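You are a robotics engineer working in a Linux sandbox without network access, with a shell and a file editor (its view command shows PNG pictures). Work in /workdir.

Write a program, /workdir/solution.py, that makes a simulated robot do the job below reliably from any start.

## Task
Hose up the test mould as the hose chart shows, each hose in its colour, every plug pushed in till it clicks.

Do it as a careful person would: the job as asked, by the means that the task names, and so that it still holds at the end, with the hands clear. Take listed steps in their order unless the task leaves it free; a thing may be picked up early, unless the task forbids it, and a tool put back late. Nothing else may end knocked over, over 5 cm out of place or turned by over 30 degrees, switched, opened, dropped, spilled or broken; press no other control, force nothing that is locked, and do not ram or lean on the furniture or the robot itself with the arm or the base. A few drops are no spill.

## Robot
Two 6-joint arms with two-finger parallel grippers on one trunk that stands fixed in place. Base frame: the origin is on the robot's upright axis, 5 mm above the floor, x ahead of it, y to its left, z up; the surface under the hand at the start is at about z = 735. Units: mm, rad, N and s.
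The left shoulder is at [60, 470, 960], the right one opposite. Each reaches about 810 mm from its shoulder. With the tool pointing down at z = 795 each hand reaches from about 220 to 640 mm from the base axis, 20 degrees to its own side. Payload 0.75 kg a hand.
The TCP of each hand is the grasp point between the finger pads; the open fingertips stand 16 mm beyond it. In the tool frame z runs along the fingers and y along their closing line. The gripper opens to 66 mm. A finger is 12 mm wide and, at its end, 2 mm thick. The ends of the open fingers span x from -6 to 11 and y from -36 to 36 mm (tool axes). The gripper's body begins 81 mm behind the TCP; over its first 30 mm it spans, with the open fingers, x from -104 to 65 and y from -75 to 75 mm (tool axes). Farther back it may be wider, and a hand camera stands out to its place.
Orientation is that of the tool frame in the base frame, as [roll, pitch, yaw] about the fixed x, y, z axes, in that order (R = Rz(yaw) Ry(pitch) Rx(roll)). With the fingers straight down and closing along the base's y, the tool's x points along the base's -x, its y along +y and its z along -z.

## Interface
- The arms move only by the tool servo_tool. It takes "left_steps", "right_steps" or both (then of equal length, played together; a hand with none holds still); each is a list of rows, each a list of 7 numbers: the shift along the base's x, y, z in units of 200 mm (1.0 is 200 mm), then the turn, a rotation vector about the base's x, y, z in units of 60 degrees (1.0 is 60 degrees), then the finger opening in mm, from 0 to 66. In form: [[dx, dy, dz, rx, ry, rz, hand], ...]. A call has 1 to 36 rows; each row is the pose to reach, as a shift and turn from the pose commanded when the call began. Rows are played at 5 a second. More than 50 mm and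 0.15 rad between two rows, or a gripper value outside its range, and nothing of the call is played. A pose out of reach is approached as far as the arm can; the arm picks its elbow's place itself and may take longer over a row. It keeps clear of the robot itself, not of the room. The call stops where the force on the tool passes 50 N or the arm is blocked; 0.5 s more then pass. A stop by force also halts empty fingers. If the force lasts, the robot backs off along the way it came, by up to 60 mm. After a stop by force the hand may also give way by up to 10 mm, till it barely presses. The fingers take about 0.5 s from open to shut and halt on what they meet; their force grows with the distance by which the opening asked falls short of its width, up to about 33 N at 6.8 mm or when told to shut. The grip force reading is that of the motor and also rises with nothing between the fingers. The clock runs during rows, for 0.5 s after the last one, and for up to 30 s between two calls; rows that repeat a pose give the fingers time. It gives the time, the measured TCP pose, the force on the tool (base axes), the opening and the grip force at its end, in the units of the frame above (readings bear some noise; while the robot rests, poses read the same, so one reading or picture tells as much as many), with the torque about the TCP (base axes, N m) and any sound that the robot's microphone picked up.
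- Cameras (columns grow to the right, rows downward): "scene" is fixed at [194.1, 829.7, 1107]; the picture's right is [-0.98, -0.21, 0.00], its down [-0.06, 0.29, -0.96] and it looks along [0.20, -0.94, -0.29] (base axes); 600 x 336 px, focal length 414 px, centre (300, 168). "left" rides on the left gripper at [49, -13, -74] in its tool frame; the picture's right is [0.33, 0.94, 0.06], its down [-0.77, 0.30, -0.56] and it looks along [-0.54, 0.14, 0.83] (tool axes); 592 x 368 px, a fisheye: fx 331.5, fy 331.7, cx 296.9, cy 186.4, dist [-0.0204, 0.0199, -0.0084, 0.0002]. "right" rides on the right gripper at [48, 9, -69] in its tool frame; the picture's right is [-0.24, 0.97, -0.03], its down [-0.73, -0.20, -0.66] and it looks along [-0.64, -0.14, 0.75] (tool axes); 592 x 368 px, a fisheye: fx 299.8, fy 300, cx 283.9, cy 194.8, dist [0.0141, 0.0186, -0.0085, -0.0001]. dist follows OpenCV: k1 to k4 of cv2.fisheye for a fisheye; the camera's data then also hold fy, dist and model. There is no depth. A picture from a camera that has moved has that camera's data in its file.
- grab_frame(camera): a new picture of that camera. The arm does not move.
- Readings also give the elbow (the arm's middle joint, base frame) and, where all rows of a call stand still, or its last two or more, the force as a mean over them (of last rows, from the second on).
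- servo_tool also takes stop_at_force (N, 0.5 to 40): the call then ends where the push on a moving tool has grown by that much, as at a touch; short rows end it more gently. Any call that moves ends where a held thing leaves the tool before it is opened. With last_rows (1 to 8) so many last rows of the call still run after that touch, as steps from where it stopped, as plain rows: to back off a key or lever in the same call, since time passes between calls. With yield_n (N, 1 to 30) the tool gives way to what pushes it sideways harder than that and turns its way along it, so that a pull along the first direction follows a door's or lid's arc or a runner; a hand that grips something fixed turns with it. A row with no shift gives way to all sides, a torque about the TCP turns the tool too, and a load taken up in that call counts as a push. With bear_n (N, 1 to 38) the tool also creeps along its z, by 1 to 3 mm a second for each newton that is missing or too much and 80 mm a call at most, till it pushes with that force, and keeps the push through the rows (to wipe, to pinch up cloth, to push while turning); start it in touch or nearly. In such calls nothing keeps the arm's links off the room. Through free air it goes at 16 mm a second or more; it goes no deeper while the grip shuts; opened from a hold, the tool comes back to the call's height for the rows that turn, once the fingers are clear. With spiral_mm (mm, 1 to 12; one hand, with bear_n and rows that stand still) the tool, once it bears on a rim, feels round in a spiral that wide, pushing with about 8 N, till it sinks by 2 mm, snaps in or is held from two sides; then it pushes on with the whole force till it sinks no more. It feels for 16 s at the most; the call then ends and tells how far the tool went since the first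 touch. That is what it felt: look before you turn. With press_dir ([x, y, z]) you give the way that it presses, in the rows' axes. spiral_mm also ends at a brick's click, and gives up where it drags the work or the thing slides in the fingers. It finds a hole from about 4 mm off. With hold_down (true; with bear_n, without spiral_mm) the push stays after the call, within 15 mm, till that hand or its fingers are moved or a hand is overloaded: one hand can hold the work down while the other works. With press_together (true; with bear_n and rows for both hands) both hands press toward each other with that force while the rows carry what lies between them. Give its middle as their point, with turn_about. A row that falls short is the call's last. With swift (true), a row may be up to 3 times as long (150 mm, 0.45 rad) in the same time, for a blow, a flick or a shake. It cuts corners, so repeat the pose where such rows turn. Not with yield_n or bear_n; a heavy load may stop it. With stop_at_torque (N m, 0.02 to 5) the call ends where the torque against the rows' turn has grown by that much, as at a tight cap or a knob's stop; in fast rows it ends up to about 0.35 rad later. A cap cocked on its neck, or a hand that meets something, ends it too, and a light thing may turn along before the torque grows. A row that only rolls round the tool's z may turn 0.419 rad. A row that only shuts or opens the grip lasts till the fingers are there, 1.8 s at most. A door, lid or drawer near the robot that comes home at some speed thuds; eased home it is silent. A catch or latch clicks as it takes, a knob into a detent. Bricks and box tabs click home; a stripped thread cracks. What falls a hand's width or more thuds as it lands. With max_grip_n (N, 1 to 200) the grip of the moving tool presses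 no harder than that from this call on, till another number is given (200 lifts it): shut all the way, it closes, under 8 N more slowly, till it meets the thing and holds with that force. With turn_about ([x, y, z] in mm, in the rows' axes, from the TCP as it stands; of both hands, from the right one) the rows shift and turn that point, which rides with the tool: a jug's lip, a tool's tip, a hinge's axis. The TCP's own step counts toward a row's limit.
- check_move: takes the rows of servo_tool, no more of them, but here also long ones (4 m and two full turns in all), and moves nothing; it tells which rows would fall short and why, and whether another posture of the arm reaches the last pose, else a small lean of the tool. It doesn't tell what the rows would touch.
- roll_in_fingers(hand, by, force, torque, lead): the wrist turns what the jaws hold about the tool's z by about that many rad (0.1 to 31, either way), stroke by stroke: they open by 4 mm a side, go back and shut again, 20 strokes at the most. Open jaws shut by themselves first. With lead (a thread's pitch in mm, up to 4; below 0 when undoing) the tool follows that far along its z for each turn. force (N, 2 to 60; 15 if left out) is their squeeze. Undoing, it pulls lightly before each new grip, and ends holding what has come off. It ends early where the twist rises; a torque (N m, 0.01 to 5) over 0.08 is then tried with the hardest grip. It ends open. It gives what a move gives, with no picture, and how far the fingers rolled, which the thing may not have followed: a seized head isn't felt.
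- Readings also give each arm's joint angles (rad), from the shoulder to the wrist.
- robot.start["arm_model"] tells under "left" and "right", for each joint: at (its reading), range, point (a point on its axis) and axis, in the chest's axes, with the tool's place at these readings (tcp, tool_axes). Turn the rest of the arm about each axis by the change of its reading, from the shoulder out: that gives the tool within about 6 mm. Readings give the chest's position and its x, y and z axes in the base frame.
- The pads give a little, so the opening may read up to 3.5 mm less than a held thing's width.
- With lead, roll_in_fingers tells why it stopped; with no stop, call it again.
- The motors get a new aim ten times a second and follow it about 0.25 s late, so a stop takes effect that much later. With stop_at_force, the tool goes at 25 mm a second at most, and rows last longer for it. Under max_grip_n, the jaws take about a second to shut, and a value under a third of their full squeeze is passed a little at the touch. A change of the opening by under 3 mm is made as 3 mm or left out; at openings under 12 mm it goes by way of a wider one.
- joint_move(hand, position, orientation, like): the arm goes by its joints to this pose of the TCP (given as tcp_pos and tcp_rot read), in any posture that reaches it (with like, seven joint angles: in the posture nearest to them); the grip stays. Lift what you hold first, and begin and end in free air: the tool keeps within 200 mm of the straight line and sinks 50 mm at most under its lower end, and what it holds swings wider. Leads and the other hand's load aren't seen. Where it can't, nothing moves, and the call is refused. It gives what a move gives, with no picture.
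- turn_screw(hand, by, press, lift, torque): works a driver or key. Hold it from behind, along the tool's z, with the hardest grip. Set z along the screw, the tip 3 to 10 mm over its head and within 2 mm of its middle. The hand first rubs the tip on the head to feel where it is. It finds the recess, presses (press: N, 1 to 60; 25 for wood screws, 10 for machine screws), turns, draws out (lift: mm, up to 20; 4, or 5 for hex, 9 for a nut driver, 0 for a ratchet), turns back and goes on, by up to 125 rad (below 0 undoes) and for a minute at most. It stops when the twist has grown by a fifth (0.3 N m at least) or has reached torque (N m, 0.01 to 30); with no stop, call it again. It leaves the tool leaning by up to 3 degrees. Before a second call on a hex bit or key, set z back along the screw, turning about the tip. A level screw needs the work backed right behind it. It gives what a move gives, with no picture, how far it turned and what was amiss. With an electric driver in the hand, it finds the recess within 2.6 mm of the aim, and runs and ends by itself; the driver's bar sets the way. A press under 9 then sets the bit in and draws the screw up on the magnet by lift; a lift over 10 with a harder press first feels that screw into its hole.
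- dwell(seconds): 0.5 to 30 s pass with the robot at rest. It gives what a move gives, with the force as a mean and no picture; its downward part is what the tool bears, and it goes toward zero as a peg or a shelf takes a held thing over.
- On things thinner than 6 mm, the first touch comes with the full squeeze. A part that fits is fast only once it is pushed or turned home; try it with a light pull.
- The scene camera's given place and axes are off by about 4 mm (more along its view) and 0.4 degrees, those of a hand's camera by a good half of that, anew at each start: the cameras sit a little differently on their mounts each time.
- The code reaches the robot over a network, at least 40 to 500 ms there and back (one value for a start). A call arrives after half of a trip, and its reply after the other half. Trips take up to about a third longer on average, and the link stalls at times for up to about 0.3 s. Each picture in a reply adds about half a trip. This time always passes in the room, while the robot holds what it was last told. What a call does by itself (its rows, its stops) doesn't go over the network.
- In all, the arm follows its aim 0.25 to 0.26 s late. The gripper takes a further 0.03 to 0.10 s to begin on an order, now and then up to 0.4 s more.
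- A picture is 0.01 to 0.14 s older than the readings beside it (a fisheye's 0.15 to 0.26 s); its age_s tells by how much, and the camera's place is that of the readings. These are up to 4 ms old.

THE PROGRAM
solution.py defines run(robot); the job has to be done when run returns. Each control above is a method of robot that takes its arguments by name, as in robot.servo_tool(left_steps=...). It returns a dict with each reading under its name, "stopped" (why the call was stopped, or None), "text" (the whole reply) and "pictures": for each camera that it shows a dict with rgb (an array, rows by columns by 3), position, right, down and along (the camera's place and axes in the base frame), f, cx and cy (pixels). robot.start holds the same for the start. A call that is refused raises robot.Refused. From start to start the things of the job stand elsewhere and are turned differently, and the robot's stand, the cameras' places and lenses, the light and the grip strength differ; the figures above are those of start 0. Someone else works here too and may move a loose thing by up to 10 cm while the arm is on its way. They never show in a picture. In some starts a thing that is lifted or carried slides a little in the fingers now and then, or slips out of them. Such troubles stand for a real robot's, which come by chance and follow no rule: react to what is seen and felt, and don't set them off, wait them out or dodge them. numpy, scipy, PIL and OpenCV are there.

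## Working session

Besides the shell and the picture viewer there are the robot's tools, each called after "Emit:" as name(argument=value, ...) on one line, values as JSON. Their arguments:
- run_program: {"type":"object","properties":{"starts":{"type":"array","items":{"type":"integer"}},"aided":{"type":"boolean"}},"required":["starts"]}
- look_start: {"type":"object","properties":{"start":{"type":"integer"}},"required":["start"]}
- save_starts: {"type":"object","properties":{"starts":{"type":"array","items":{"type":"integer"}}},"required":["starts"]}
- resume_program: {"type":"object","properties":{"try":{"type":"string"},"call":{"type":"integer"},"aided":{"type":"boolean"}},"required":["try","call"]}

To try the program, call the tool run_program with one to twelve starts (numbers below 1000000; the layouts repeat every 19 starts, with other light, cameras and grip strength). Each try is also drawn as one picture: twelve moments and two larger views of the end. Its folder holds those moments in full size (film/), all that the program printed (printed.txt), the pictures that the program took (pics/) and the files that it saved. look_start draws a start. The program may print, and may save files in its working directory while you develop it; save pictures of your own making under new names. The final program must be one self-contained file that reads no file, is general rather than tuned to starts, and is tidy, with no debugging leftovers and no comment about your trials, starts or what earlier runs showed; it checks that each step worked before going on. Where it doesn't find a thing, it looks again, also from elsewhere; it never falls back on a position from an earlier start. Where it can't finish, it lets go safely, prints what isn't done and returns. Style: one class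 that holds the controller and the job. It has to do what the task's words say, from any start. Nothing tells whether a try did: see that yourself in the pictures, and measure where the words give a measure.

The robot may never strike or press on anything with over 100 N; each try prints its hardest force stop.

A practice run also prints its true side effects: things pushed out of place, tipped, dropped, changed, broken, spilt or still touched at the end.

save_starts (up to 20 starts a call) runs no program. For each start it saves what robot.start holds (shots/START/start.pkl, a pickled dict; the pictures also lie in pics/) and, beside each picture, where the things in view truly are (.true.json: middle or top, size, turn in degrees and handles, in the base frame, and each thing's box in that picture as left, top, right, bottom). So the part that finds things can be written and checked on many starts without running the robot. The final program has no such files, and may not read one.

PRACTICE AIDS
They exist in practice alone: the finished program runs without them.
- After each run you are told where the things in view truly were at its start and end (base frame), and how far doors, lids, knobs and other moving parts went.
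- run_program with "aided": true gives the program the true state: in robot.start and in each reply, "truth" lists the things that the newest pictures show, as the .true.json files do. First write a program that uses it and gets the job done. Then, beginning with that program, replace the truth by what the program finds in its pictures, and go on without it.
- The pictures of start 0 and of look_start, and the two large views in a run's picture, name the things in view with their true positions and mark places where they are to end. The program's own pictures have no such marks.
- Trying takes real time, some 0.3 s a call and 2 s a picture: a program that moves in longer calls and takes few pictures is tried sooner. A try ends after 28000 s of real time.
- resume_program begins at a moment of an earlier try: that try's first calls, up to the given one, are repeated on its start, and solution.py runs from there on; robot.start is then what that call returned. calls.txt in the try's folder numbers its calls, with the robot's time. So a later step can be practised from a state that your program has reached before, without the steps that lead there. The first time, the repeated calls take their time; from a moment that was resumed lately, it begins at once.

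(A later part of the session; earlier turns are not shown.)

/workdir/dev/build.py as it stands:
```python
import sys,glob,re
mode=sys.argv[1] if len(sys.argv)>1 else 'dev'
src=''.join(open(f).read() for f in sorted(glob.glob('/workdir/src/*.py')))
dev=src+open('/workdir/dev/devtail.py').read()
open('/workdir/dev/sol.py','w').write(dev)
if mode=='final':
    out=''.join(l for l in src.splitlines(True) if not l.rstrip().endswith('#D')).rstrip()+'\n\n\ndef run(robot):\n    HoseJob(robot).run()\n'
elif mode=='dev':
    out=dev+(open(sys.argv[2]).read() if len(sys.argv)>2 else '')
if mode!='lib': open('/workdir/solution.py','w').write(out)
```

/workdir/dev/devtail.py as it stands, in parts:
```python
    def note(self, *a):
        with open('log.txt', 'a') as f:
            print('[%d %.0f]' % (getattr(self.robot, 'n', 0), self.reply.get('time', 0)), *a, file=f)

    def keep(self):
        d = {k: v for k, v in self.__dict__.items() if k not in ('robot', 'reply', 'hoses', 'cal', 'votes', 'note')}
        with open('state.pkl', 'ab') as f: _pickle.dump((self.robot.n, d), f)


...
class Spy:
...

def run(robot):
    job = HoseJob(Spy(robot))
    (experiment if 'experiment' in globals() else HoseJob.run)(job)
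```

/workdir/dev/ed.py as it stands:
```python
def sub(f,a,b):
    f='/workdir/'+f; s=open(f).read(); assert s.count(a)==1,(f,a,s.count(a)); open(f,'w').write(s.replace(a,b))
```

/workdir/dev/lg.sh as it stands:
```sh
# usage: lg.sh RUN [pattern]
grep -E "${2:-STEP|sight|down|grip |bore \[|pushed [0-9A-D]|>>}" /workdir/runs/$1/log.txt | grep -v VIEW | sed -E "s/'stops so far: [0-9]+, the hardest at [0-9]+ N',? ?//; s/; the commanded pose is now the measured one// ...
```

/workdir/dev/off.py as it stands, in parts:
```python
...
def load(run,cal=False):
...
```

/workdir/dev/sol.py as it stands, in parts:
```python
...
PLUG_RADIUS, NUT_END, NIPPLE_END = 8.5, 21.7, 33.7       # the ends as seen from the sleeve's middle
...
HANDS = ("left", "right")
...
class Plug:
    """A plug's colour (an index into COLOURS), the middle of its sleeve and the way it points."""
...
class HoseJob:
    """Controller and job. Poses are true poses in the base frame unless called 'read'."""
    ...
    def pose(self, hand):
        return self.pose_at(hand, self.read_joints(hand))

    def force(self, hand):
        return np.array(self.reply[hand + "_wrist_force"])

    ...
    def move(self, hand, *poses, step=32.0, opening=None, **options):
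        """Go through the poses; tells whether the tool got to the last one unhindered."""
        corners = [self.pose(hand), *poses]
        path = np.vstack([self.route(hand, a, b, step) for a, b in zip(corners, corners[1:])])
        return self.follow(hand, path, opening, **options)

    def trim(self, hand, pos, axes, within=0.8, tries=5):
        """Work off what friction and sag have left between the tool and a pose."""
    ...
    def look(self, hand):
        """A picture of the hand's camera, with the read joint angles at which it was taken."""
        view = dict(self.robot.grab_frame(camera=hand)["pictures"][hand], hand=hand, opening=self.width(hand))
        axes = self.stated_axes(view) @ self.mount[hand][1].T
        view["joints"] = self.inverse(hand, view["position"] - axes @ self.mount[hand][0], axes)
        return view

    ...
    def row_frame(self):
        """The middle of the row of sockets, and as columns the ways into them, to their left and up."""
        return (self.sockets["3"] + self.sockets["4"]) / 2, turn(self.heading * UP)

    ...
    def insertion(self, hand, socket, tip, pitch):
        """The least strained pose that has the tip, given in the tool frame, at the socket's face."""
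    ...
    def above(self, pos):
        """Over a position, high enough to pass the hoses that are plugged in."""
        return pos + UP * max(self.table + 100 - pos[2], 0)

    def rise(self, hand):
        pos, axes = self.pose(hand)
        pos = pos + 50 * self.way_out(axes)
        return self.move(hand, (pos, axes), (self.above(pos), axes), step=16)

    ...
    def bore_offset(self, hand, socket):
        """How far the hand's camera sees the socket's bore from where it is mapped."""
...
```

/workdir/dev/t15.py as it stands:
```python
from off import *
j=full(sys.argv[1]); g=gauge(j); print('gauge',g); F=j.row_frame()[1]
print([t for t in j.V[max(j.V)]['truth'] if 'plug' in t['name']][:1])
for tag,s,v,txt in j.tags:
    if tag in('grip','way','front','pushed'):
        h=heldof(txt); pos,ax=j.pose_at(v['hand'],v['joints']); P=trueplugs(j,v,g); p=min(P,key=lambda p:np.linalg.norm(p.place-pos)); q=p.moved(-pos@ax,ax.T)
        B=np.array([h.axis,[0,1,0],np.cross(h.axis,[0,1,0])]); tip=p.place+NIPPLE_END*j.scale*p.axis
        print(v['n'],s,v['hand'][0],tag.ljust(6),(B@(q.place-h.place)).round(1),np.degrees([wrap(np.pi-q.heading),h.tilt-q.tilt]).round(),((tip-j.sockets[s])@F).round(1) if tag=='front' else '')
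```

View /workdir/w/a.png

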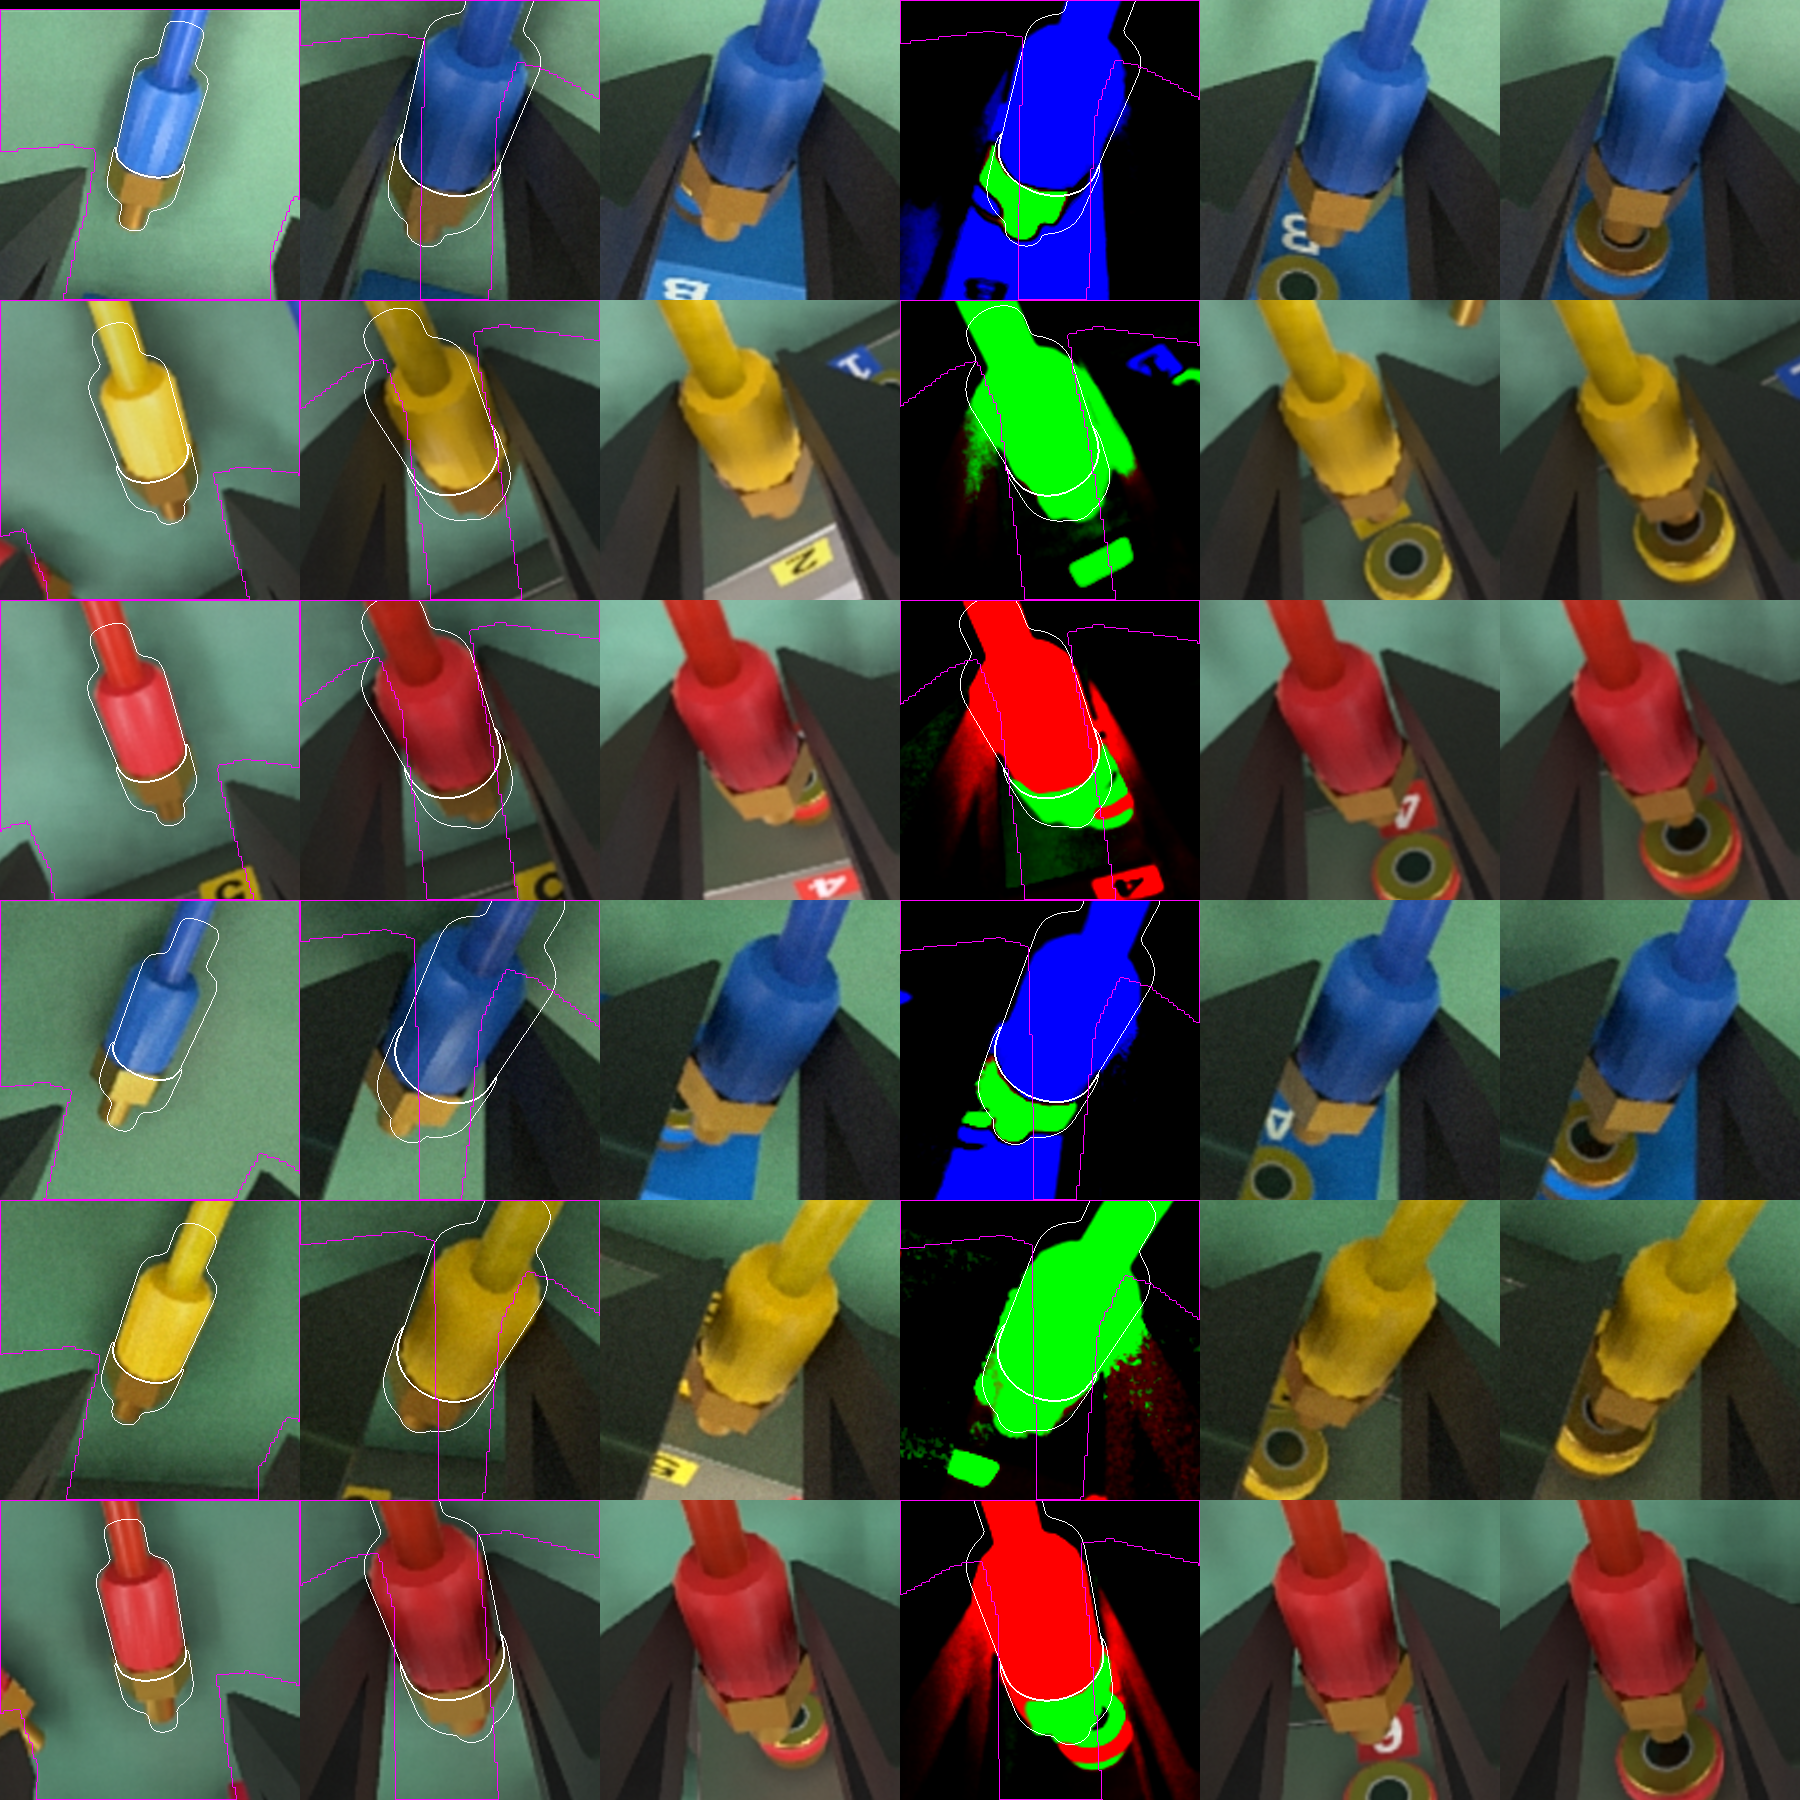

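```bash
cd /workdir && for s in 0 5 14; do echo == $s; bash dev/lg.sh 008_start$s "STEP|sight|down|grip |heard|left the|fell|slid" 110 | sed -E 's/\(([0-9]+)\.[0-9]+, ([0-9]+)\.[0-9]+\)/(\1 \2)/; s/^\[([0-9]+) [0-9]+\] (sight|down|grip)/\2/; s/^\[[0-9]+\] >> .*(heard: [a-z ]*).*/\1/' | tr '\n' ' ' | sed -E 's/(\[[0-9]+ [0-9]+\] STEP)/\n\1/g'; echo; done; tail -4 runs/008_start14/log.txt | cut -c1-400
```

```text
== 0

[68 142] STEP 5 right 15 [ 428. -119. 750.] 1 sight [ 2.1 2.3 -7. ] [0. 3.] 0.94 down [-1.2 -0. 0.8] [-7.5 -6.5 10.6] (15 15) grip 17.4 1.002 [ 4.9 0.7 10.4] [-179.9 12.4] 
[133 274] STEP 6 right 10 [ 445. -323. 744.] 17 sight [-0. 2.9 -2. ] [0. 1.] 0.92 down [-0.7 1.4 1.3] [-1.9 -0.1 5.5] (15 15) grip 17.4 1.002 [ 3. 0. 11.7] [-180. 9.3] heard: snap 
[165 334] STEP D right 15 [ 450. -299. 746.] -16 sight [ 2.4 1.2 -4.9] [0. 1.] 0.95 down [0.5 2. 1.7] [-0.7 -0.9 2.2] (15 15) grip 17.4 1.002 [ 6. -0.3 12.3] [179.9 14.4] 
[233 479] STEP D right 15 [ 412. -316. 746.] -34 sight [ 2.3 -0.6 -4.6] [ 0. -1.] 0.94 down [0.2 0.2 1.8] [-0.7 -0.7 3.9] (15 15) grip 17.4 1.002 [ 4.3 1.1 12.5] [179.5 16.2] heard: snap 
[264 537] STEP 5 right 15 [395. -94. 743.] 2 sight [-0.5 1.3 0.3] [0. 5.] 0.91 down [-2.6 -0.1 0.9] [-0.4 1. 3.2] (15 15) grip 17.4 1.002 [ 0.7 0. 10.9] [180. 9.6] heard: snap 
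[300 607] STEP 4 right 10 [ 289. -145. 743.] 45 sight [-0.5 2. -1.5] [0. 2.] 0.91 down [-0.6 -0.6 0.9] [-0.6 1.2 3.7] (15 15) grip 17.4 1.002 [ 3.6 0.6 11.4] [-179.9 8.7] 
[360 727] STEP C right 15 [406. -81. 744.] 10 sight [ 1.4 1.5 -2.6] [1. 1.] 0.67 down [ 7.2 -3.6 8.1] [-1.6 -1.7 3.2] (10 15) grip 17.4 1.002 [10.9 2.8 17.7] [179.8 14.3] heard: snap 
[400 814] STEP 3 left 20 [452. 72. 740.] -15 sight [3. 0.2 0.3] [1. 2.] 0.85 down [-2. -0.3 1. ] [-1. 0.7 1.5] (15 15) grip 17.4 1.002 [ 3.8 1. 13.7] [-179.8 17.8] heard: snap 
[444 894] STEP 2 right 20 [373. -81. 745.] 70 sight [-1.5 2.9 -4.4] [1. 5.] 0.83 down [2.4 2.2 1.1] [-3.4 -5.2 7. ] (10 15) grip 17.7 1.002 [ 7.5 -1.6 11.7] [180. 16.4] 
[502 1011] STEP 2 left 10 [388. 53. 745.] 52 sight [ 1. 0.8 -2.5] [-1. 1.] 0.86 down [-0.9 1.2 0.1] [-2.1 1.8 8.7] (15 15) grip 15.3 1.002 [3.4 0.6 9.5] [-179.6 8.8] 
[567 1132] STEP B left 25 [477. 130. 744.] 27 sight [ 3.9 2.6 -5.4] [-2. 11.] 0.85 down [-0.7 -1.1 0.7] [0.7 0.2 1.5] (15 15) grip 17.4 1.002 [ 4.8 1.4 14.8] [179.6 14. ] heard: snap 
[607 1208] STEP 4 right 25 [389. 30. 746.] 44 sight [-0.1 2. -0.9] [ 1. -8.] 0.78 down [ 5.3 5.4 10.1] [-4.6 -6.2 11.9] (10 15) grip 8.1 1.002 [18.6 0.7 14.3] [179.6 35.4] 
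[629 1255] STEP 1 left 10 [367. 231. 740.] 6 sight [ 4.1 -0.8 -0.7] [0. 1.] 0.85 down [-1.3 0.5 -0.8] [ 0.5 -0.3 2.6] (15 15) grip 17.4 1.002 [ 3.6 -0.1 12.7] [179.6 9.2] 
[690 1367] STEP A left 15 [396. 149. 739.] -3 sight [ 2.7 -1.7 1.2] [0. 1.] 0.79 down [ 1.3 -0.1 -0.3] [-6.4 5.7 11.4] (15 15) grip 17.4 1.002 [ 5.5 0. 11.6] [-179.7 14.3] 
[759 1512] STEP 4 right 25 [440. -6. 749.] 31 sight [ 1.2 3. -2.2] [ -4. -17.] 0.69 down [ 1.3 -0.3 4.4] [2.3 1.9 0.5] (15 15) grip 17.1 1.002 [ 2.7 -3.4 11. ] [-179.6 41.9] 
[823 1638] STEP 2 right 25 [433. -42. 743.] 12 sight [-0.6 2.1 -0.6] [0. 1.] 0.91 down [-1.8 -0.6 1. ] [-2.3 -1.7 2.3] (10 15) grip 17.4 1.002 [ 2.5 -0.8 11.4] [179.8 24.2] heard: snap 
== 5

[68 136] STEP B left 20 [469. 101. 746.] 13 sight [ 2.5 -0.2 -3.3] [-1. 1.] 0.89 down [-0.2 -0.4 0.9] [-9.2 7.5 9. ] (15 15) grip 16.5 0.955 [ 4.9 0.6 12.6] [-180. 19.] 
[131 264] STEP B left 15 [418. 133. 744.] 7 sight [ 1.2 -0.2 -0.6] [-1. 1.] 0.88 down [-0.3 -1.1 1.3] [-6.3 4. 11.3] (15 15) grip 16.5 0.955 [ 4.8 0.9 11.9] [179.9 14.6] heard: snap 
[166 331] STEP 3 left 25 [446. 23. 744.] -26 sight [-0.6 -0.7 -0.3] [-0. 1.] 0.88 down [-3.2 -1.4 1. ] [-2. 2.1 3.3] (15 15) grip 16.8 0.955 [ 1.9 2.7 13.4] [179.7 23.6] 
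[229 440] STEP 4 right 15 [ 397. -188. 742.] 9 sight [-0.3 0.8 0.7] [0. 2.] 0.92 down [-1.5 0.9 0.8] [-0.8 0.5 6.2] (15 15) grip 16.5 0.955 [ 2.4 -1.5 13. ] [-179.7 12.6] 
[294 584] STEP 6 right 5 [ 392. -327. 743.] 1 sight [-1. 1. 1.9] [1. 2.] 0.9 down [-0.5 1.1 0.5] [0. 0.9 2.2] (15 15) grip 16.5 0.955 [ 2.6 0.5 10.2] [-179.9 3.4] heard: snap 
[325 644] STEP D right 10 [ 392. -392. 744.] -41 sight [ 0.8 -0.8 -2.8] [0. 3.] 0.95 down [1. 1. 0.9] [-2.4 -0.7 5.6] (15 15) grip 16.5 0.955 [ 4.5 -1.8 14.5] [-180. 7.] 
[388 782] STEP D right 10 [ 411. -362. 744.] -30 sight [ 0.7 -0.3 -2.4] [1. 3.] 0.95 down [-1. -0.5 1. ] [-0.4 -0.4 4.1] (15 15) grip 16.5 0.955 [ 3.5 0.5 14.3] [-179.9 6.5] 
[447 914] STEP C right 15 [ 409. -256. 750.] -10 sight [ 3.9 -0.4 -10.4] [0. 2.] 0.95 down [-1. 0.9 1.2] [-1.9 -1. 3. ] (15 15) grip 16.5 0.955 [ 3.7 -1. 16.8] [-180. 12.4] 
[515 1053] STEP C right 15 [ 430. -338. 744.] -27 sight [ 2.2 -0.9 -4.1] [1. 3.] 0.95 down [-1. 0.3 1.4] [-0.5 -0.1 3.8] (15 15) grip 16.5 0.955 [ 3.7 -0.2 16.7] [-179.6 12. ] heard: snap 
[575 1176] STEP 3 right 10 [393. -42. 754.] -56 sight [ 0.5 -3.2 -4.8] [1. 1.] 0.46 down [-0.1 -1.1 0.1] [-2.5 -1.9 6.4] (15 15) grip 13.8 0.955 [ 2.9 -0.7 5.1] [179.9 9. ] 
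[644 1313] STEP 4 right 15 [ 425. -111. 746.] 37 sight [-0.6 0.6 -2.2] [1. 2.] 0.32 down [-1.1 -0.7 1.1] [-1.8 0.1 3. ] (9 15) grip 16.5 0.955 [ 2.9 -1.7 12.3] [179.8 13.2] 
[701 1440] STEP 3 right 15 [413. -30. 754.] -48 sight [ 2.1 -3.5 -5.1] [ 1. -1.] 0.93 down [-2. 2.9 23.1] [-2.2 -5. -1.2] (15 15) grip 11.0 0.955 [ 4.7 -1.4 28.9] [-179.5 15.4] 
[722 1485] STEP A left 15 [501. 382. 746.] 30 sight [ 1.8 0.3 -3.2] [-1. 2.] 0.91 down [-1.8 -1.4 1.3] [-1.5 1.3 3.4] (15 15) grip 16.5 0.955 [ 1.8 0.6 14.1] [-179.8 12.7] 
[790 1632] STEP A left 15 [428. 226. 744.] 1 sight [ 0.3 -0.6 -0.5] [-0. 1.] 0.91 down [-0.2 0.1 1.3] [-1.1 2.1 1.4] (15 15) grip 16.5 0.955 [ 5.2 0.3 12.9] [179.9 14.6] 
[850 1753] STEP 1 left 20 [455. 106. 747.] 10 sight [ 2.3 0. -3.6] [-1. 1.] 0.89 down [-1.2 -0.9 0.9] [-9.4 6.5 10.7] (15 15) grip 16.5 0.955 [ 3. 2. 12.2] [179.9 18.6] 
[922 1904] STEP 1 left 20 [427. 70. 743.] -9 sight [-0.4 -0.3 0.9] [-0. 1.] 0.89 down [-2.1 1. 1.1] [-0.7 1.2 3.8] (15 15) grip 16.5 0.955 [ 2. -0.3 13. ] [179.8 18.9] 
== 14

[68 138] STEP 2 left 15 [396. 131. 756.] 6 sight [-1.1 0.9 0.6] [-1. 4.] 0.91 down [ 1.1 -1.7 1. ] [ 0.6 -0.1 3.4] (15 15) grip 17.4 1.001 [5.5 1. 9.8] [-179.9 10.9] heard: snap 
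[98 194] STEP 5 left 20 [383. 22. 759.] -24 sight [ 1.1 0.7 -2.6] [-1. 6.] 0.89 down [ 1.9 -2.5 1.9] [-1.6 0.4 6. ] (15 15) grip 17.4 1.001 [ 9.6 -5. 8.8] [-179.5 14.7] heard: snap 
[146 280] STEP 3 left 15 [381. 226. 756.] 21 sight [ 1.8 1.2 -1.4] [0. 1.] 0.89 down [-2.1 0.5 0.6] [-2. 1.2 3.9] (15 15) grip 17.4 1.001 [ 2.2 -1. 12.7] [-179.9 14.4] heard: snap 
[187 357] STEP B left 15 [377. 242. 755.] 26 sight [ 2.2 1.8 -1.5] [0. 1.] 0.88 down [-1.6 -1. 0.5] [-1.7 1.5 4.5] (15 15) grip 17.4 1.001 [ 2.1 0.5 13.2] [-179.9 13.9] heard: snap 
[236 456] STEP C right 20 [ 404. -168. 757.] 23 sight [ 3.1 0.6 -2.6] [0. 7.] 0.86 down [-1.7 -1. 0.8] [0. 0.4 2.9] (15 15) grip 17.4 1.001 [ 1.9 -0. 12.8] [-180. 12.7] 
[303 592] STEP 4 right 25 [346. -57. 759.] -6 sight [ 4.6 -0.5 -4.5] [0. 1.] 0.86 down [-0.8 0.6 1.6] [-1.7 -1.1 3.5] (15 15) grip 17.4 1.001 [ 4.1 -1. 13.5] [-179.9 24.3] 
[373 748] STEP 1 left 5 [378. 411. 756.] -25 sight [ 0.8 0.9 -2.4] [-1. 0.] 0.94 down [-1.2 0. 0.1] [ 2.3 -0.5 1.7] (15 15) grip 17.4 1.001 [ 3. 0.7 11.5] [179.9 4.8] heard: snap 
[441 870] STEP A left 15 [345. 343. 756.] 41 sight [ 1. 2.1 -3.2] [0. 1.] 0.91 down [-0.6 0.1 0.7] [-1.9 -0.2 4.4] (15 15) grip 17.1 1.001 [ 4.1 -2. 13.6] [179.9 14. ] heard: snap 
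[476 932] STEP C right 15 [362. -33. 759.] 14 sight [ 4.1 0.6 -4.8] [-0. 0.] 0.88 down [-1.8 0.3 1.8] [-0.8 -1.1 2.6] (15 10) grip 17.4 1.001 [ 2.6 1.9 13.9] [-180. 14.7] 
[544 1081] STEP 6 right 15 [ 369. -248. 758.] -9 sight [ 3.1 -0.7 -3.7] [-0. 1.] 0.88 down [0.5 1. 0.4] [-1.4 -2.2 4.6] (15 15) grip 17.4 1.001 [ 4.1 -1.5 12.2] [-179.8 14.4] 
[608 1209] STEP D right 15 [ 354. -139. 758.] 9 sight [-0.7 -0.8 0.7] [-0. -1.] 0.48 down [-1.6 -0.6 0.8] [-1.6 -0.6 3.9] (15 10) grip 17.4 1.001 [1.4 2.3 9.1] [-179.7 15.4] heard: snap 
[655 1311] STEP 6 right 15 [357. -59. 759.] 29 sight [ 3.7 1.7 -4.8] [0. 1.] 0.88 down [-1. -0.1 1.5] [ 0.2 -0.6 3.6] (15 15) grip 17.4 1.001 [ 3.4 -0.2 13.2] [-179.8 13.9] heard: snap 
[690 1376] STEP C right 15 [ 354. -116. 758.] 6 sight [ 3.7 0.2 -4.2] [0. 0.] 0.88 down [-0.8 1.4 1.2] [-1. -1.7 2.9] (15 15) grip 17.4 1.001 [ 3.4 -2.1 12.9] [-180. 15.1] 
[735 1447] pushed C [11.9  0.5 -1.9] [1.1 3.  3.7] 17.4
[735 1447] VIEW pushed [2.43, 0.0, 9.2] 0.266 2
[753 1477] pairs [-17.3, 0.0] [(8.7, ('D', array([ 413., -211.,  797.]), -3, 1.0), ('6', array([420., -59., 796.]), -3, 1.0))]
[753 1477] plan []
```

```bash
cd /workdir && for s in 0 5; do python3 dev/t15.py 008_start$s | grep -E "gauge|grip|front" | sed -E 's/ +/ /g' | awk '/grip/{printf "\n"} {printf "%s | ", $0}' | cut -c1-200; echo; done
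```

```text
gauge [-4.35 2.57 1.8 ] | 
76 5 r grip [2. 0.3 1.3] [0. 0.]  | 88 5 r front [ 2.9 -0.3 1.1] [-0. 0.] [-2.5 -0.6 2.2] | 99 5 r front [ 2.2 -0.3 0.9] [0. 0.] [-3.5 0.4 1.2] | 114 5 r front [1.7 0.2 0.9] [-1. -3.] [-3.5 1. 0. ] | 
139 6 r grip [-2.6 -0.1 0.7] [0. 0.]  | 149 6 r front [-2.1 -0.4 1.1] [0. 0.] [-7.4 0.2 0.5] | 
171 D r grip [-2.8 -0.5 0.4] [-0. -0.]  | 186 D r front [-2. -0.3 0.3] [-0. 0.] [-7.9 2.4 -1.5] | 199 D r front [-2.5 2.4 1.2] [-18. -25.] [-12.9 -3.9 -14.5] | 214 D r front [-3.4 2.2 1.5] [-18. -27.]
239 D r grip [-3.8 -1. 0.8] [-1. -2.]  | 248 D r front [-4.1 -0.2 0.8] [-0. -2.] [-9.9 1.4 -2.3] | 
271 5 r grip [1.3 0.3 1.2] [-1. -0.]  | 284 5 r front [ 1.2 -0.7 0.5] [-0. 0.] [-4.5 -0.6 0.2] | 
307 4 r grip [0.2 0.8 1. ] [-0. 0.]  | 319 4 r front [-0.1 0.4 1.3] [0. 0.] [-4.6 -0.3 0.9] | 330 4 r front [-0.7 0.7 2. ] [1. 3.] [-5.6 0.8 3.1] | 341 4 r front [-0.5 1. 1.1] [-0. -5.] [-6.7 2.2 -2.1
371 C r grip [ 1.9 0.4 -6.6] [1. 0.]  | 384 C r front [ 0.8 0. -6.4] [ 0. -0.] [-4.9 2.3 -6.7] | 
409 3 l grip [-3.7 -1.4 1.1] [-0. -0.]  | 418 3 l front [-4.9 -1.5 -0.1] [-0. -0.] [-9.8 -0.8 2.6] | 428 3 l front [-4.3 -1.6 -0.3] [-1. -0.] [-9.8 -1.2 2.6] | 
452 2 r grip [ 3.7 -0.2 1. ] [-1. 2.]  | 461 2 r front [3.2 0.4 1.7] [-0. 2.] [-2.9 -0. 2.7] | 472 2 r front [ 1.6 -0. 2.7] [3. 4.] [-4. 0.8 6.3] | 483 2 r front [1.8 0.2 2.1] [3. 7.] [-4. 0.4 7.1] | 
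513 2 l grip [0.2 4.1 6. ] [ -6. -10.]  | 523 2 l front [-0.6 -0.8 5.4] [ -3. -11.] [-7.3 -2.5 2.3] | 533 2 l front [-0.6 -1.9 5.5] [ -4. -11.] [-7.3 -2.5 2.3] | 548 2 l front [-0.8 -0.5 5.1] [ -3. -1
577 B l grip [-5.5 0.1 1.2] [ 0. -0.]  | 591 B l front [-5.7 -2. 0.7] [ 0. -0.] [-10.5 -1.3 5.2] | 
637 1 l grip [-2.4 1.1 2.9] [-0. 0.]  | 644 1 l front [-3. -1.9 1. ] [-0. -0.] [-9. -1.2 2. ] | 659 1 l front [-2.7 -1. 1.5] [-0. 0.] [-9. -0.2 3. ] | 671 1 l front [-3.8 -3. -2.2] [ 10. -16.] [-11.2 
697 A l grip [-4.4 0.7 2.2] [-0. -0.]  | 710 A l front [-3.1 -2. 2. ] [ 0. -0.] [-8.5 -0.4 4. ] | 725 A l front [-5.6 -0.1 2.3] [-11. 22.] [-12.5 -5.4 18.5] | 740 A l front [-7.1 0.7 1.2] [-16. 33.] [
768 4 r grip [ 2.9 -0.5 1. ] [ 0. -7.]  | 776 4 r front [ 1.3 -1.7 -0.6] [ 13. -17.] [ -7.1 4.5 -11.1] | 790 4 r front [ 1.4 -2.5 -0.2] [ 12. -18.] [ -6.1 4.5 -10.1] | 804 4 r front [ 1.6 -2.7 -1.2] [
829 2 r grip [-0.1 -0.2 1.7] [ 1. -3.]  | 836 2 r front [0.8 1.4 2.2] [ 0. -2.] [-5.9 1.8 2.5] | 851 2 r front [1.2 0.8 2. ] [-2. -4.] [-3.9 -0.6 0.7] | 

gauge [ 0.54 -5.9 -0.27] | 
75 B l grip [-4.4 -1.3 -0.7] [-0. -0.]  | 87 B l front [-3.7 -2. -1.3] [ 0. -0.] [-9.7 -1.2 -0.8] | 97 B l front [-3.2 -2.8 -0.3] [ 8. -26.] [-12.9 -0.3 -14.3] | 112 B l front [-3.2 -3.8 -0.2] [ 12. -
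138 B l grip [-1.9 -2.3 -1. ] [ 0. -0.]  | 150 B l front [-2.4 -1.4 -1.1] [ 0. -0.] [-7.6 -2.1 -0.8] | 
172 3 l grip [-0.9 -2.3 -1.1] [-1. -0.]  | 183 3 l front [-1.2 -2.2 -1.3] [-0. 0.] [-7.4 -2.9 0.2] | 198 3 l front [-1.9 -1.8 -1.1] [0. 0.] [-8.5 -2. 1.2] | 210 3 l front [-1.8 -3.9 -2.8] [ 10. -12.] 
238 4 r grip [-0.1 -1. -1. ] [ 1. -0.]  | 250 4 r front [-0.7 -0.9 -1.3] [ 1. -0.] [-7.1 0.7 -0.8] | 265 4 r front [-1.1 -0.8 -1. ] [0. 5.] [-7.1 -1.7 2.1] | 275 4 r front [-2.4 -0.6 -0.3] [ 1. 12.] [
301 6 r grip [ 2.9 -1. -0.4] [-0. 0.]  | 309 6 r front [ 1.1 -0.4 -0.6] [0. 0.] [-5.1 0.7 -0.8] | 
332 D r grip [ 0.6 0.2 -0.8] [-1. -0.]  | 344 D r front [ 0.2 -0.9 -1. ] [-0. -0.] [-5.2 0.6 1.2] | 359 D r front [-0.8 -2.3 -1.4] [14. 33.] [-12.3 6.1 16. ] | 369 D r front [-0.8 -2.8 -2.2] [15. 34.]
395 D r grip [ 1. -0.1 -0.2] [-0. 0.]  | 404 D r front [ 0.8 -0.2 -0.9] [-0. 0.] [-4.2 0.6 -0.8] | 414 D r front [-1.2 -2.7 -1.5] [11. 26.] [-10.8 4.5 12.7] | 428 D r front [-0.5 -3. -1.3] [15. 30.] [
458 C r grip [-1.9 -0.8 -1.1] [-0. -0.]  | 470 C r front [-1.4 -0.5 -1.5] [-0. 0.] [-8. 0.5 -1.8] | 484 C r front [-2.6 -0.8 -1.7] [ 3. 15.] [-10.6 -0.5 6.8] | 496 C r front [-3.3 -1.6 -1.7] [ 3. 17.]
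522 C r grip [-2. -0.1 -1.3] [ 0. -0.]  | 531 C r front [-2.3 -0.7 -1.6] [ 0. -1.] [-8. 0.5 -2.1] | 545 C r front [-2.7 -0.9 -1.5] [0. 8.] [-8.2 0.8 3.2] | 559 C r front [-2.8 -1.2 -2.1] [ 1. 12.] [-9
585 3 r grip [-2.6 -1. 11.3] [ 1. -1.]  | 596 3 r front [-3.4 -0.6 10.4] [ 1. -1.] [-9.5 -1.6 9.9] | 611 3 r front [-3.4 -0.4 9.7] [ 1. -2.] [-8.5 -2.2 8.9] | 625 3 r front [-3.4 -0.6 10.7] [ 1. -1.] 
651 4 r grip [0.2 0.4 0.1] [ 2. -2.]  | 658 4 r front [ 0.9 -0.5 -0.6] [ 2. -2.] [-5.1 1.1 -1.5] | 669 4 r front [-1. 0.4 0.8] [-6. 22.] [-9.8 -1.9 13.3] | 682 4 r front [-1.8 0.9 1.7] [-12. 28.] [-12
733 A l grip [-7.7 0.7 -1.4] [-1. 0.]  | 742 A l front [-5.1 -2. -0.8] [0. 0.] [-10.4 -2.2 0.2] | 756 A l front [-5. -2.1 -0.9] [-0. -2.] [-11.4 -2.3 -1.5] | 771 A l front [-5. -3.2 -0.9] [ 2. -12.] [
797 A l grip [-2.8 -2.7 -1.6] [0. 0.]  | 809 A l front [-3.1 -2.3 -0.3] [-0. -0.] [-9.4 -3.2 0.2] | 820 A l front [-3.2 -2.5 -0.8] [1. 6.] [-8.5 -1.8 3.5] | 831 A l front [-4. -1.2 -1.7] [-5. 27.] [-1
861 1 l grip [-3. -2.4 -1.2] [-0. 0.]  | 875 1 l front [-2.1 -1.5 -1.7] [-0. 1.] [-7.6 -1.2 -0.4] | 887 1 l front [-2. -1.4 -0.7] [-0. 4.] [-7.6 -1.8 1.7] | 903 1 l front [-2.2 -1.5 -1.3] [-2. 6.] [-8
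931 1 l grip [-2. -2.8 -1.2] [ 1. -0.]  | 938 1 l front [-2. -2.2 -1.6] [0. 0.] [-7.5 -2.2 -0.8] | 953 1 l front [-2. -2.3 -1.4] [0. 1.] [-9.6 -0.9 -1.8] | 968 1 l front [-2.3 -1.9 -1.2] [0. 2.] [-6.5
```

```bash
cd /workdir && for s in 5 14; do echo == $s; bash dev/lg.sh 008_start$s "pushed [0-9A-D]|went" 150 | sed -E "s/^\[[0-9]+\] >> //; s/'stopped in row 10 : //; s/the force on the tool passed its limit//" | tr -d "'" | paste - - | head -24; done
```

```text
== 5
[went: [6.2, 0.6, -1.3]]	[88 192] pushed B [ 7.8 -0.2 4.2] [-35.3 16.1 6.7] 16.5
[went: [5.9, -13.4, -12.9], sank]	[98 206] pushed B [ 18.3 -16.1 -17.3] [ 3.4 -3.8 -0.8] 15.5
[went: [33.3, -30.7, -5.2]]	[113 234] pushed B [ 37.7 -37.4 3.8] [-19.3 0. 0.4] 14.5
[went: [11.0, -0.3, -1.3], heard: snap, sank]	[151 310] pushed B [12. 0.6 -0.9] [ 2. -1.9 3.3] 16.5
[left hand out of reach, approached as far as the arm can: row 10 (row 10: joint 2 at its end (1 is at the shoulder); short by 0.0 mm and 0.	[184 371] pushed 3 [ 14.9 -31.2 -7.8] [-8.5 12. 2. ] 16.5
[left hand out of reach, approached as far as the arm can: row 10 (row 10: joint 2 at its end (1 is at the shoulder); short by 0.0 mm and 0.	[199 394] pushed 3 [ 14.6 -30.8 -11.5] [ 0.6 -17. -1.7] 16.5
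[went: [1.6, -8.1, -6.5]]	[211 410] pushed 3 [ 15.1 -17.1 8.3] [ 1.6 -9.3 -1. ] 16.5
[went: [0.6, 0.2, -0.8]]	[251 497] pushed 4 [0.6 1.8 6.8] [-17.4 -2.3 6. ] 16.5
[went: [15.2, -5.2, 8.4], sank]	[266 530] pushed 4 [15.4 -4.6 15.3] [5.4 5.8 2.1] 16.5
[went: [5.3, -5.7, -3.7], sank]	[276 554] pushed 4 [ 6.9 -2.2 -6.7] [4.5 3.5 2.6] 16.5
[went: [13.1, -1.2, 0.2], heard: snap, sank]	[310 622] pushed 6 [12.1 0.4 -0.1] [4.4 3.2 3.1] 16.8
[went: [18.1, 0.3, 5.2], sank]	[345 694] pushed D [17.5 4.1 11.4] [5.8 1.3 0. ] 15.0
[went: [6.4, -3.7, 12.7]]	[360 725] pushed D [18.3 4. 13. ] [-13.1 0.6 -5.4] 14.5
[went: [17.5, 1.2, 23.3], sank]	[370 752] pushed D [26.8 2.6 23.4] [-0.6 -0.9 0.3] 14.5
[went: [13.5, 0.3, 2.1], sank]	[405 832] pushed D [13.3 1.8 6.1] [3. 0.4 3. ] 14.8
[went: [10.0, -2.0, 5.0], sank]	[415 851] pushed D [13.3 -1.1 4.6] [1.2 0.2 4.6] 14.5
[went: [4.0, -1.2, 9.1]]	[429 884] pushed D [13.3 0.1 10. ] [-22.1 3.3 -7.8] 14.5
[went: [2.5, -7.8, -0.5]]	[471 973] pushed C [ 4.9 -2.1 -3.4] [-17. 2.3 -6.8] 16.5
[went: [10.8, -1.7, 3.0], sank]	[485 992] pushed C [14.9 -1.3 9.4] [1.1 1. 4.6] 16.5
[went: [3.9, -6.5, 10.9]]	[497 1023] pushed C [18.5 -3.1 18.7] [-26.3 0. -6.2] 16.2
[went: [9.7, -2.7, 2.4], sank]	[532 1103] pushed C [12.3 -0.3 -0.5] [ 0.9 -0.1 4.9] 16.5
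[went: [12.6, -3.3, 6.6], sank]	[546 1127] pushed C [15.4 1.8 13.1] [1.4 1.4 5.4] 16.5
[went: [9.9, -0.8, 5.2], heard: snap, sank]	[560 1154] pushed C [17.3 -0.7 1.5] [2.2 1.1 3.1] 16.2
[went: [5.9, -1.1, -2.3], sank]	[597 1228] pushed 3 [ 8.3 0.4 -8.5] [6.2 3.2 3. ] 13.5
== 14
[went: [13.6, -0.3, -0.3], heard: snap, sank]	[83 173] pushed 2 [10.9 -0.4 -0.4] [ 0.9 -1.2 5.3] 17.4
[went: [14.9, -21.8, -0.7], sank]	[116 236] pushed 5 [ 10.7 -27. 6.9] [ 4.9 -6.6 0.4] 17.4
[went: [14.0, 0.3, -2.3], heard: snap, sank]	[131 259] pushed 5 [10.3 -0.7 -0.1] [-2.5 5. 0.9] 17.1
[went: [14.8, -20.2, -13.0], sank]	[160 318] pushed 3 [ 17.1 -23.1 -17.6] [ 3.4 -4.6 -0.8] 17.4
[went: [12.6, -0.5, -1.5], heard: snap, sank]	[172 335] pushed 3 [16.1 -0.3 -0.4] [ 3.1 -2.5 3.9] 17.7
[went: [1.7, 9.2, -0.9]]	[210 406] pushed B [ 2. 6.5 -7.1] [-17.4 1.2 -6.9] 17.4
[went: [10.7, -1.3, 1.1], heard: snap, sank]	[221 433] pushed B [17. -1.6 -0.4] [ 0.3 -0.4 5.5] 15.3
[went: [9.1, -0.7, -1.7], sank]	[255 492] pushed C [12. 0.7 -1.3] [0.8 2.1 2.9] 17.7
[went: [14.1, -4.5, 9.1]]	[270 526] pushed C [16.3 2. 16.7] [-8.2 -3.2 0. ] 17.4
[went: [0.7, -0.4, 3.7]]	[285 561] pushed C [ 3.5 -1. -4. ] [-18.6 -6.5 -1.1] 17.4
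[went: [1.6, 2.9, -1.8]]	[326 649] pushed 4 [17.7 14.7 9.9] [-7.9 10. -1.8] 17.4
[went: [0.7, 2.8, 2.3]]	[340 683] pushed 4 [ 3.4 5.5 10.8] [-18.5 -4.7 4.4] 17.4
[went: [15.9, -2.3, 10.7]]	[355 717] pushed 4 [18.9 2.6 17.9] [-13.2 -5.3 4. ] 17.4
[went: [15.6, -16.4, -13.0], sank]	[394 796] pushed 1 [ 15.7 -18.8 -17.8] [ 5.2 -3.7 -1.7] 17.7
[went: [14.2, -9.6, -7.5], sank]	[411 822] pushed 1 [ 14.8 -15.2 -0.3] [ 5.4 -3.8 -1.1] 17.7
[went: [15.4, 0.8, -4.6], heard: snap, sank]	[426 847] pushed 1 [16. 0. -0.4] [ 0.4 -1.2 4.4] 17.4
[went: [10.8, -0.5, -3.0], heard: snap, sank]	[461 909] pushed A [17.3 -0.3 -2.6] [ 0. -0.4 4.9] 15.3
[went: [1.0, 0.7, 2.1]]	[497 983] pushed C [ 4.1 -0. -3.1] [-14.1 2.7 0.7] 17.4
[went: [1.1, -2.2, 1.8]]	[511 1016] pushed C [4.9 0.7 5.4] [-20.7 -7.2 -1.3] 17.4
[went: [0.5, -2.4, -0.2]]	[526 1051] pushed C [ 5.3 0.4 -5.4] [-17.9 -1.4 -1.9] 17.4
[went: [5.7, -0.5, -4.0], sank]	[560 1113] pushed 6 [ 7.1 1.1 -4.5] [2.8 3.9 3.5] 17.7
[went: [17.2, 0.9, 10.4], sank]	[575 1148] pushed 6 [30.8 4.5 20.1] [1.1 1.9 0.3] 15.3
[went: [5.0, 0.4, 3.6], sank]	[590 1179] pushed 6 [27. 5.6 14.8] [2.4 2.7 0.9] 15.3
[went: [0.7, 3.9, -0.7]]	[628 1258] pushed D [-0.3 2. -7. ] [-8.2 6.4 -2.4] 17.4
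```

```bash
cd /workdir && cat >> dev/devtail.py <<'EOF'


def restore(j, run, n):
    f = open(f'/workdir/runs/{run}/state.pkl', 'rb')
    while True:
        try: k, d = _pickle.load(f)
        except EOFError: break
        if k <= n: j.__dict__.update(d)
EOF
grep -E "^\[137 .*VIEW" runs/008_start5/log.txt; grep -E "bore \[" runs/008_start5/log.txt | cut -d' ' -f4- | tr '\n' ' ' | sed -E 's/ +/ /g' | cut -c1-1200; cat > dev/e5.py <<'EOF'

def experiment(j):
    import re,ast
    restore(j,'008_start5',138); h='left'; s='B'; j.opening[h]=0.
    m=re.search(r'\[137 \d+\] VIEW grip (\[.*\]) (\S+)',open('/workdir/runs/008_start5/log.txt').read())
    held=Plug(0,np.array(ast.literal_eval(m[1])),np.pi,float(m[2])); held.place=held.place-2*held.axis
    j.rise(h); F=j.row_frame()[1]; u=F[:,0]
    pos,axes,_=j.insertion(h,s,held.place+NIPPLE_END*j.scale*held.axis,held.tilt)
    j.move(h,(j.above(pos-50*u),axes),(pos-40*u,axes),(pos-28*u,axes),step=16,rest=4); pos=pos+j.bore_offset(h,s)
    for off in [(0,0),(0,0),(1.5,0),(-1.5,0),(3,0),(-3,0),(0,1.5),(0,-1.5),(0,3),(0,-3),(0,0)]:
        p=pos+F@[0,*off]; t=''
        for d in (-16,-9,-4,-1,2,5):
            j.move(h,(p+d*u,axes),step=4,rest=3); e=(j.pose(h)[0]-pos)@F; t+=' %s'%e.round(1)+(' F%s'%(j.force(h)@F).round() if d>-2 else '')
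            if e[0]<d-2.5 and d>0: break
        j.note(off,t); j.look(h)
        j.move(h,(pos-30*u,axes),step=10)
    j.trim(h,pos-30*u,axes,2)
    for d in (-16,-9,-4,-1,2,5,7,9,11,13,13,13):
        j.move(h,(pos+d*u,axes),step=4,rest=3); j.note(d,((j.pose(h)[0]-pos)@F).round(1),j.force(h)@F)
EOF
python3 dev/build.py dev dev/e5.py
```

```text
[137 286] VIEW grip [3.99, 0.0, 8.78] 0.2686 0
[0. 0.2 0.5] 0.83 [0. 0. 0.5] 0.84 [0. 0. 0.5] 0.83 [0. 0. 0.8] 0.83 [0. 0.5 0. ] 0.83 [0. 0.7 0.2] 0.83 [0. 0.7 0. ] 0.84 [0. 0.5 0.5] 0.78 [0. 0.5 0.2] 0.76 [0. 0.5 0.2] 0.77 [0. 0.5 0.5] 0.82 [0. 0.5 0.5] 0.84 [0. 0.7 0.2] 0.8 [0. 0.7 0.5] 0.81 [0. 0.7 0.2] 0.84 [0. 0.5 0. ] 0.84 [0.1 1. 0.5] 0.81 [0. 0.7 0. ] 0.85 [0. 0.7 0.5] 0.84 [0.1 1. 0.5] 0.84 [0. 0.7 0.2] 0.85 [0.1 1. 0.5] 0.85 [0.1 1. 0.2] 0.85 [0. 0.2 0.5] 0.86 [0. 0. 0.5] 0.88 [0. 0. 0.2] 0.87 [0. 0.7 0.5] 0.84 [0. 0.7 0.8] 0.74 [0.1 1.7 1. ] 0.58 [0. 0.2 0.8] 0.83 [0. 0.2 0.8] 0.83 [-0.2 -3. -8. ] 0.31 [0. 0.2 0.8] 0.84 [0. 0.2 0.8] 0.83 [-0. -0.2 1.2] 0.68 [0. 0. 0.] 0.82 [0. 0. 0.] 0.82 [0. 0.2 0.2] 0.81 [0. 0.2 0.2] 0.82 [0. 0.2 0.2] 0.82 [0. 0.2 0. ] 0.81 
```

Emit:
resume_program(try="008_start5", call=138, aided=true)

```text
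start 5: the program crashed; ended at 286 s after 0 calls; force stops 0; side effects: cool blue hose1 a is still touched; picture: runs/010_start5/film.png
truly, at the start (base frame, mm): blue water hose middle [415.0, 283.0, 743.0]; blue hose plug middle [505.0, 391.0, 746.0], turned -60.0 degrees; blue hose plug middle [541.0, 251.0, 746.0], turned -77.0 degrees; blue water hose middle [375.0, 37.0, 742.0]; blue hose plug middle [478.0, 107.0, 746.0], turned -77.0 degrees; blue hose plug middle [500.0, 10.0, 746.0], turned -77.0 degrees; yellow water hose middle [322.0, -122.0, 743.0]; yellow hose plug middle [390.0, -22.0, 746.0], turned -64.0 degrees; yellow hose plug middle [449.0, -99.0, 746.0], turned -57.0 degrees; red water hose middle [296.0, -245.0, 743.0]; red hose plug middle [407.0, -181.0, 746.0], turned -81.0 degrees; red hose plug middle [411.0, -261.0, 746.0], turned -69.0 degrees; red water hose middle [287.0, -380.0, 743.0]; red hose plug middle [403.0, -320.0, 746.0], turned -88.0 degrees; red hose plug middle [399.0, -423.0, 746.0], turned -78.0 degrees
truly, at the end (base frame, mm): blue water hose middle [415.0, 283.0, 743.0]; blue hose plug middle [505.0, 391.0, 746.0], turned -60.0 degrees; blue hose plug middle [541.0, 251.0, 746.0], turned -77.0 degrees; blue water hose middle [319.0, 78.0, 742.0]; blue hose plug middle [428.0, 137.0, 746.0], turned -84.0 degrees; blue hose plug middle [441.0, 34.0, 746.0], turned -86.0 degrees; yellow water hose middle [322.0, -122.0, 743.0]; yellow hose plug middle [390.0, -22.0, 746.0], turned -64.0 degrees; yellow hose plug middle [449.0, -99.0, 746.0], turned -57.0 degrees; red water hose middle [296.0, -245.0, 743.0]; red hose plug middle [407.0, -181.0, 746.0], turned -81.0 degrees; red hose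 plug middle [411.0, -261.0, 746.0], turned -69.0 degrees; red water hose middle [287.0, -380.0, 743.0]; red hose plug middle [403.0, -320.0, 746.0], turned -88.0 degrees; red hose plug middle [399.0, -423.0, 746.0], turned -78.0 degrees
Traceback (most recent call last):
  File "solution.py", line 1066, in run
    job = HoseJob(Spy(robot))
  File "solution.py", line 138, in __init__
    self.mount = {h: self.read_mount(h) for h in HANDS}
                     ~~~~~~~~~~~~~~~^^^
  File "solution.py", line 170, in read_mount
    picture = self.robot.start["pictures"][hand]
              ~~~~~~~~~~~~~~~~~~~~~~~~~~~~^^^^^^
KeyError: 'right'
```

```bash
cd /workdir && ls runs | tail -2; cat runs/010*/log.txt | sed -E 's/ +/ /g; s/\[ /[/g; s/\. / /g; s/\.\]/]/g' | cut -c1-250
```

```text
009_start5
010_start5cat: 'runs/010*/log.txt': No such file or directory
```

```bash
cd /workdir && python3 - <<'EOF'
import sys; sys.path.insert(0,'/workdir/dev')
s=open('dev/devtail.py').read()
s=s[:s.index('def run(robot):')]+'''def _stream(p):
    f = open(p, 'rb')
    while True:
        try: yield _pickle.load(f)
        except EOFError: return


def run(robot):
    spy = Spy(robot)
    if 'RESUME' in globals():
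        name, n = RESUME
        for k, (call, kw, d) in zip(range(n + 1), _stream(f'/workdir/runs/{name}/calls.pkl')):
            if k == 0:
                spy.start = d; job = HoseJob(spy); spy.f.seek(0); spy.f.truncate(); _pickle.dump(('start', {}, d), spy.f)
            if call == 'servo_tool':
                job.reply = d
                for h in HANDS:
                    if h + '_steps' in kw: job.opening[h] = kw[h + '_steps'][-1][6]
        for k, d in _stream(f'/workdir/runs/{name}/state.pkl'):
            if k <= n: job.__dict__.update({a: b for a, b in d.items() if a != 'opening'})
        job.find_row = lambda: True
    else:
        job = HoseJob(spy)
    (experiment if 'experiment' in globals() else HoseJob.run)(job)
'''
s=s.replace("'votes', 'note')","'votes', 'note', 'find_row')")
open('dev/devtail.py','w').write(s)
from ed import sub
sub('dev/e5.py',"restore(j,'008_start5',138); ","")
sub('dev/e5.py',"def experiment","RESUME='008_start5',138\ndef experiment")
EOF
python3 dev/build.py dev dev/e5.py
```

```text
(no output)
```

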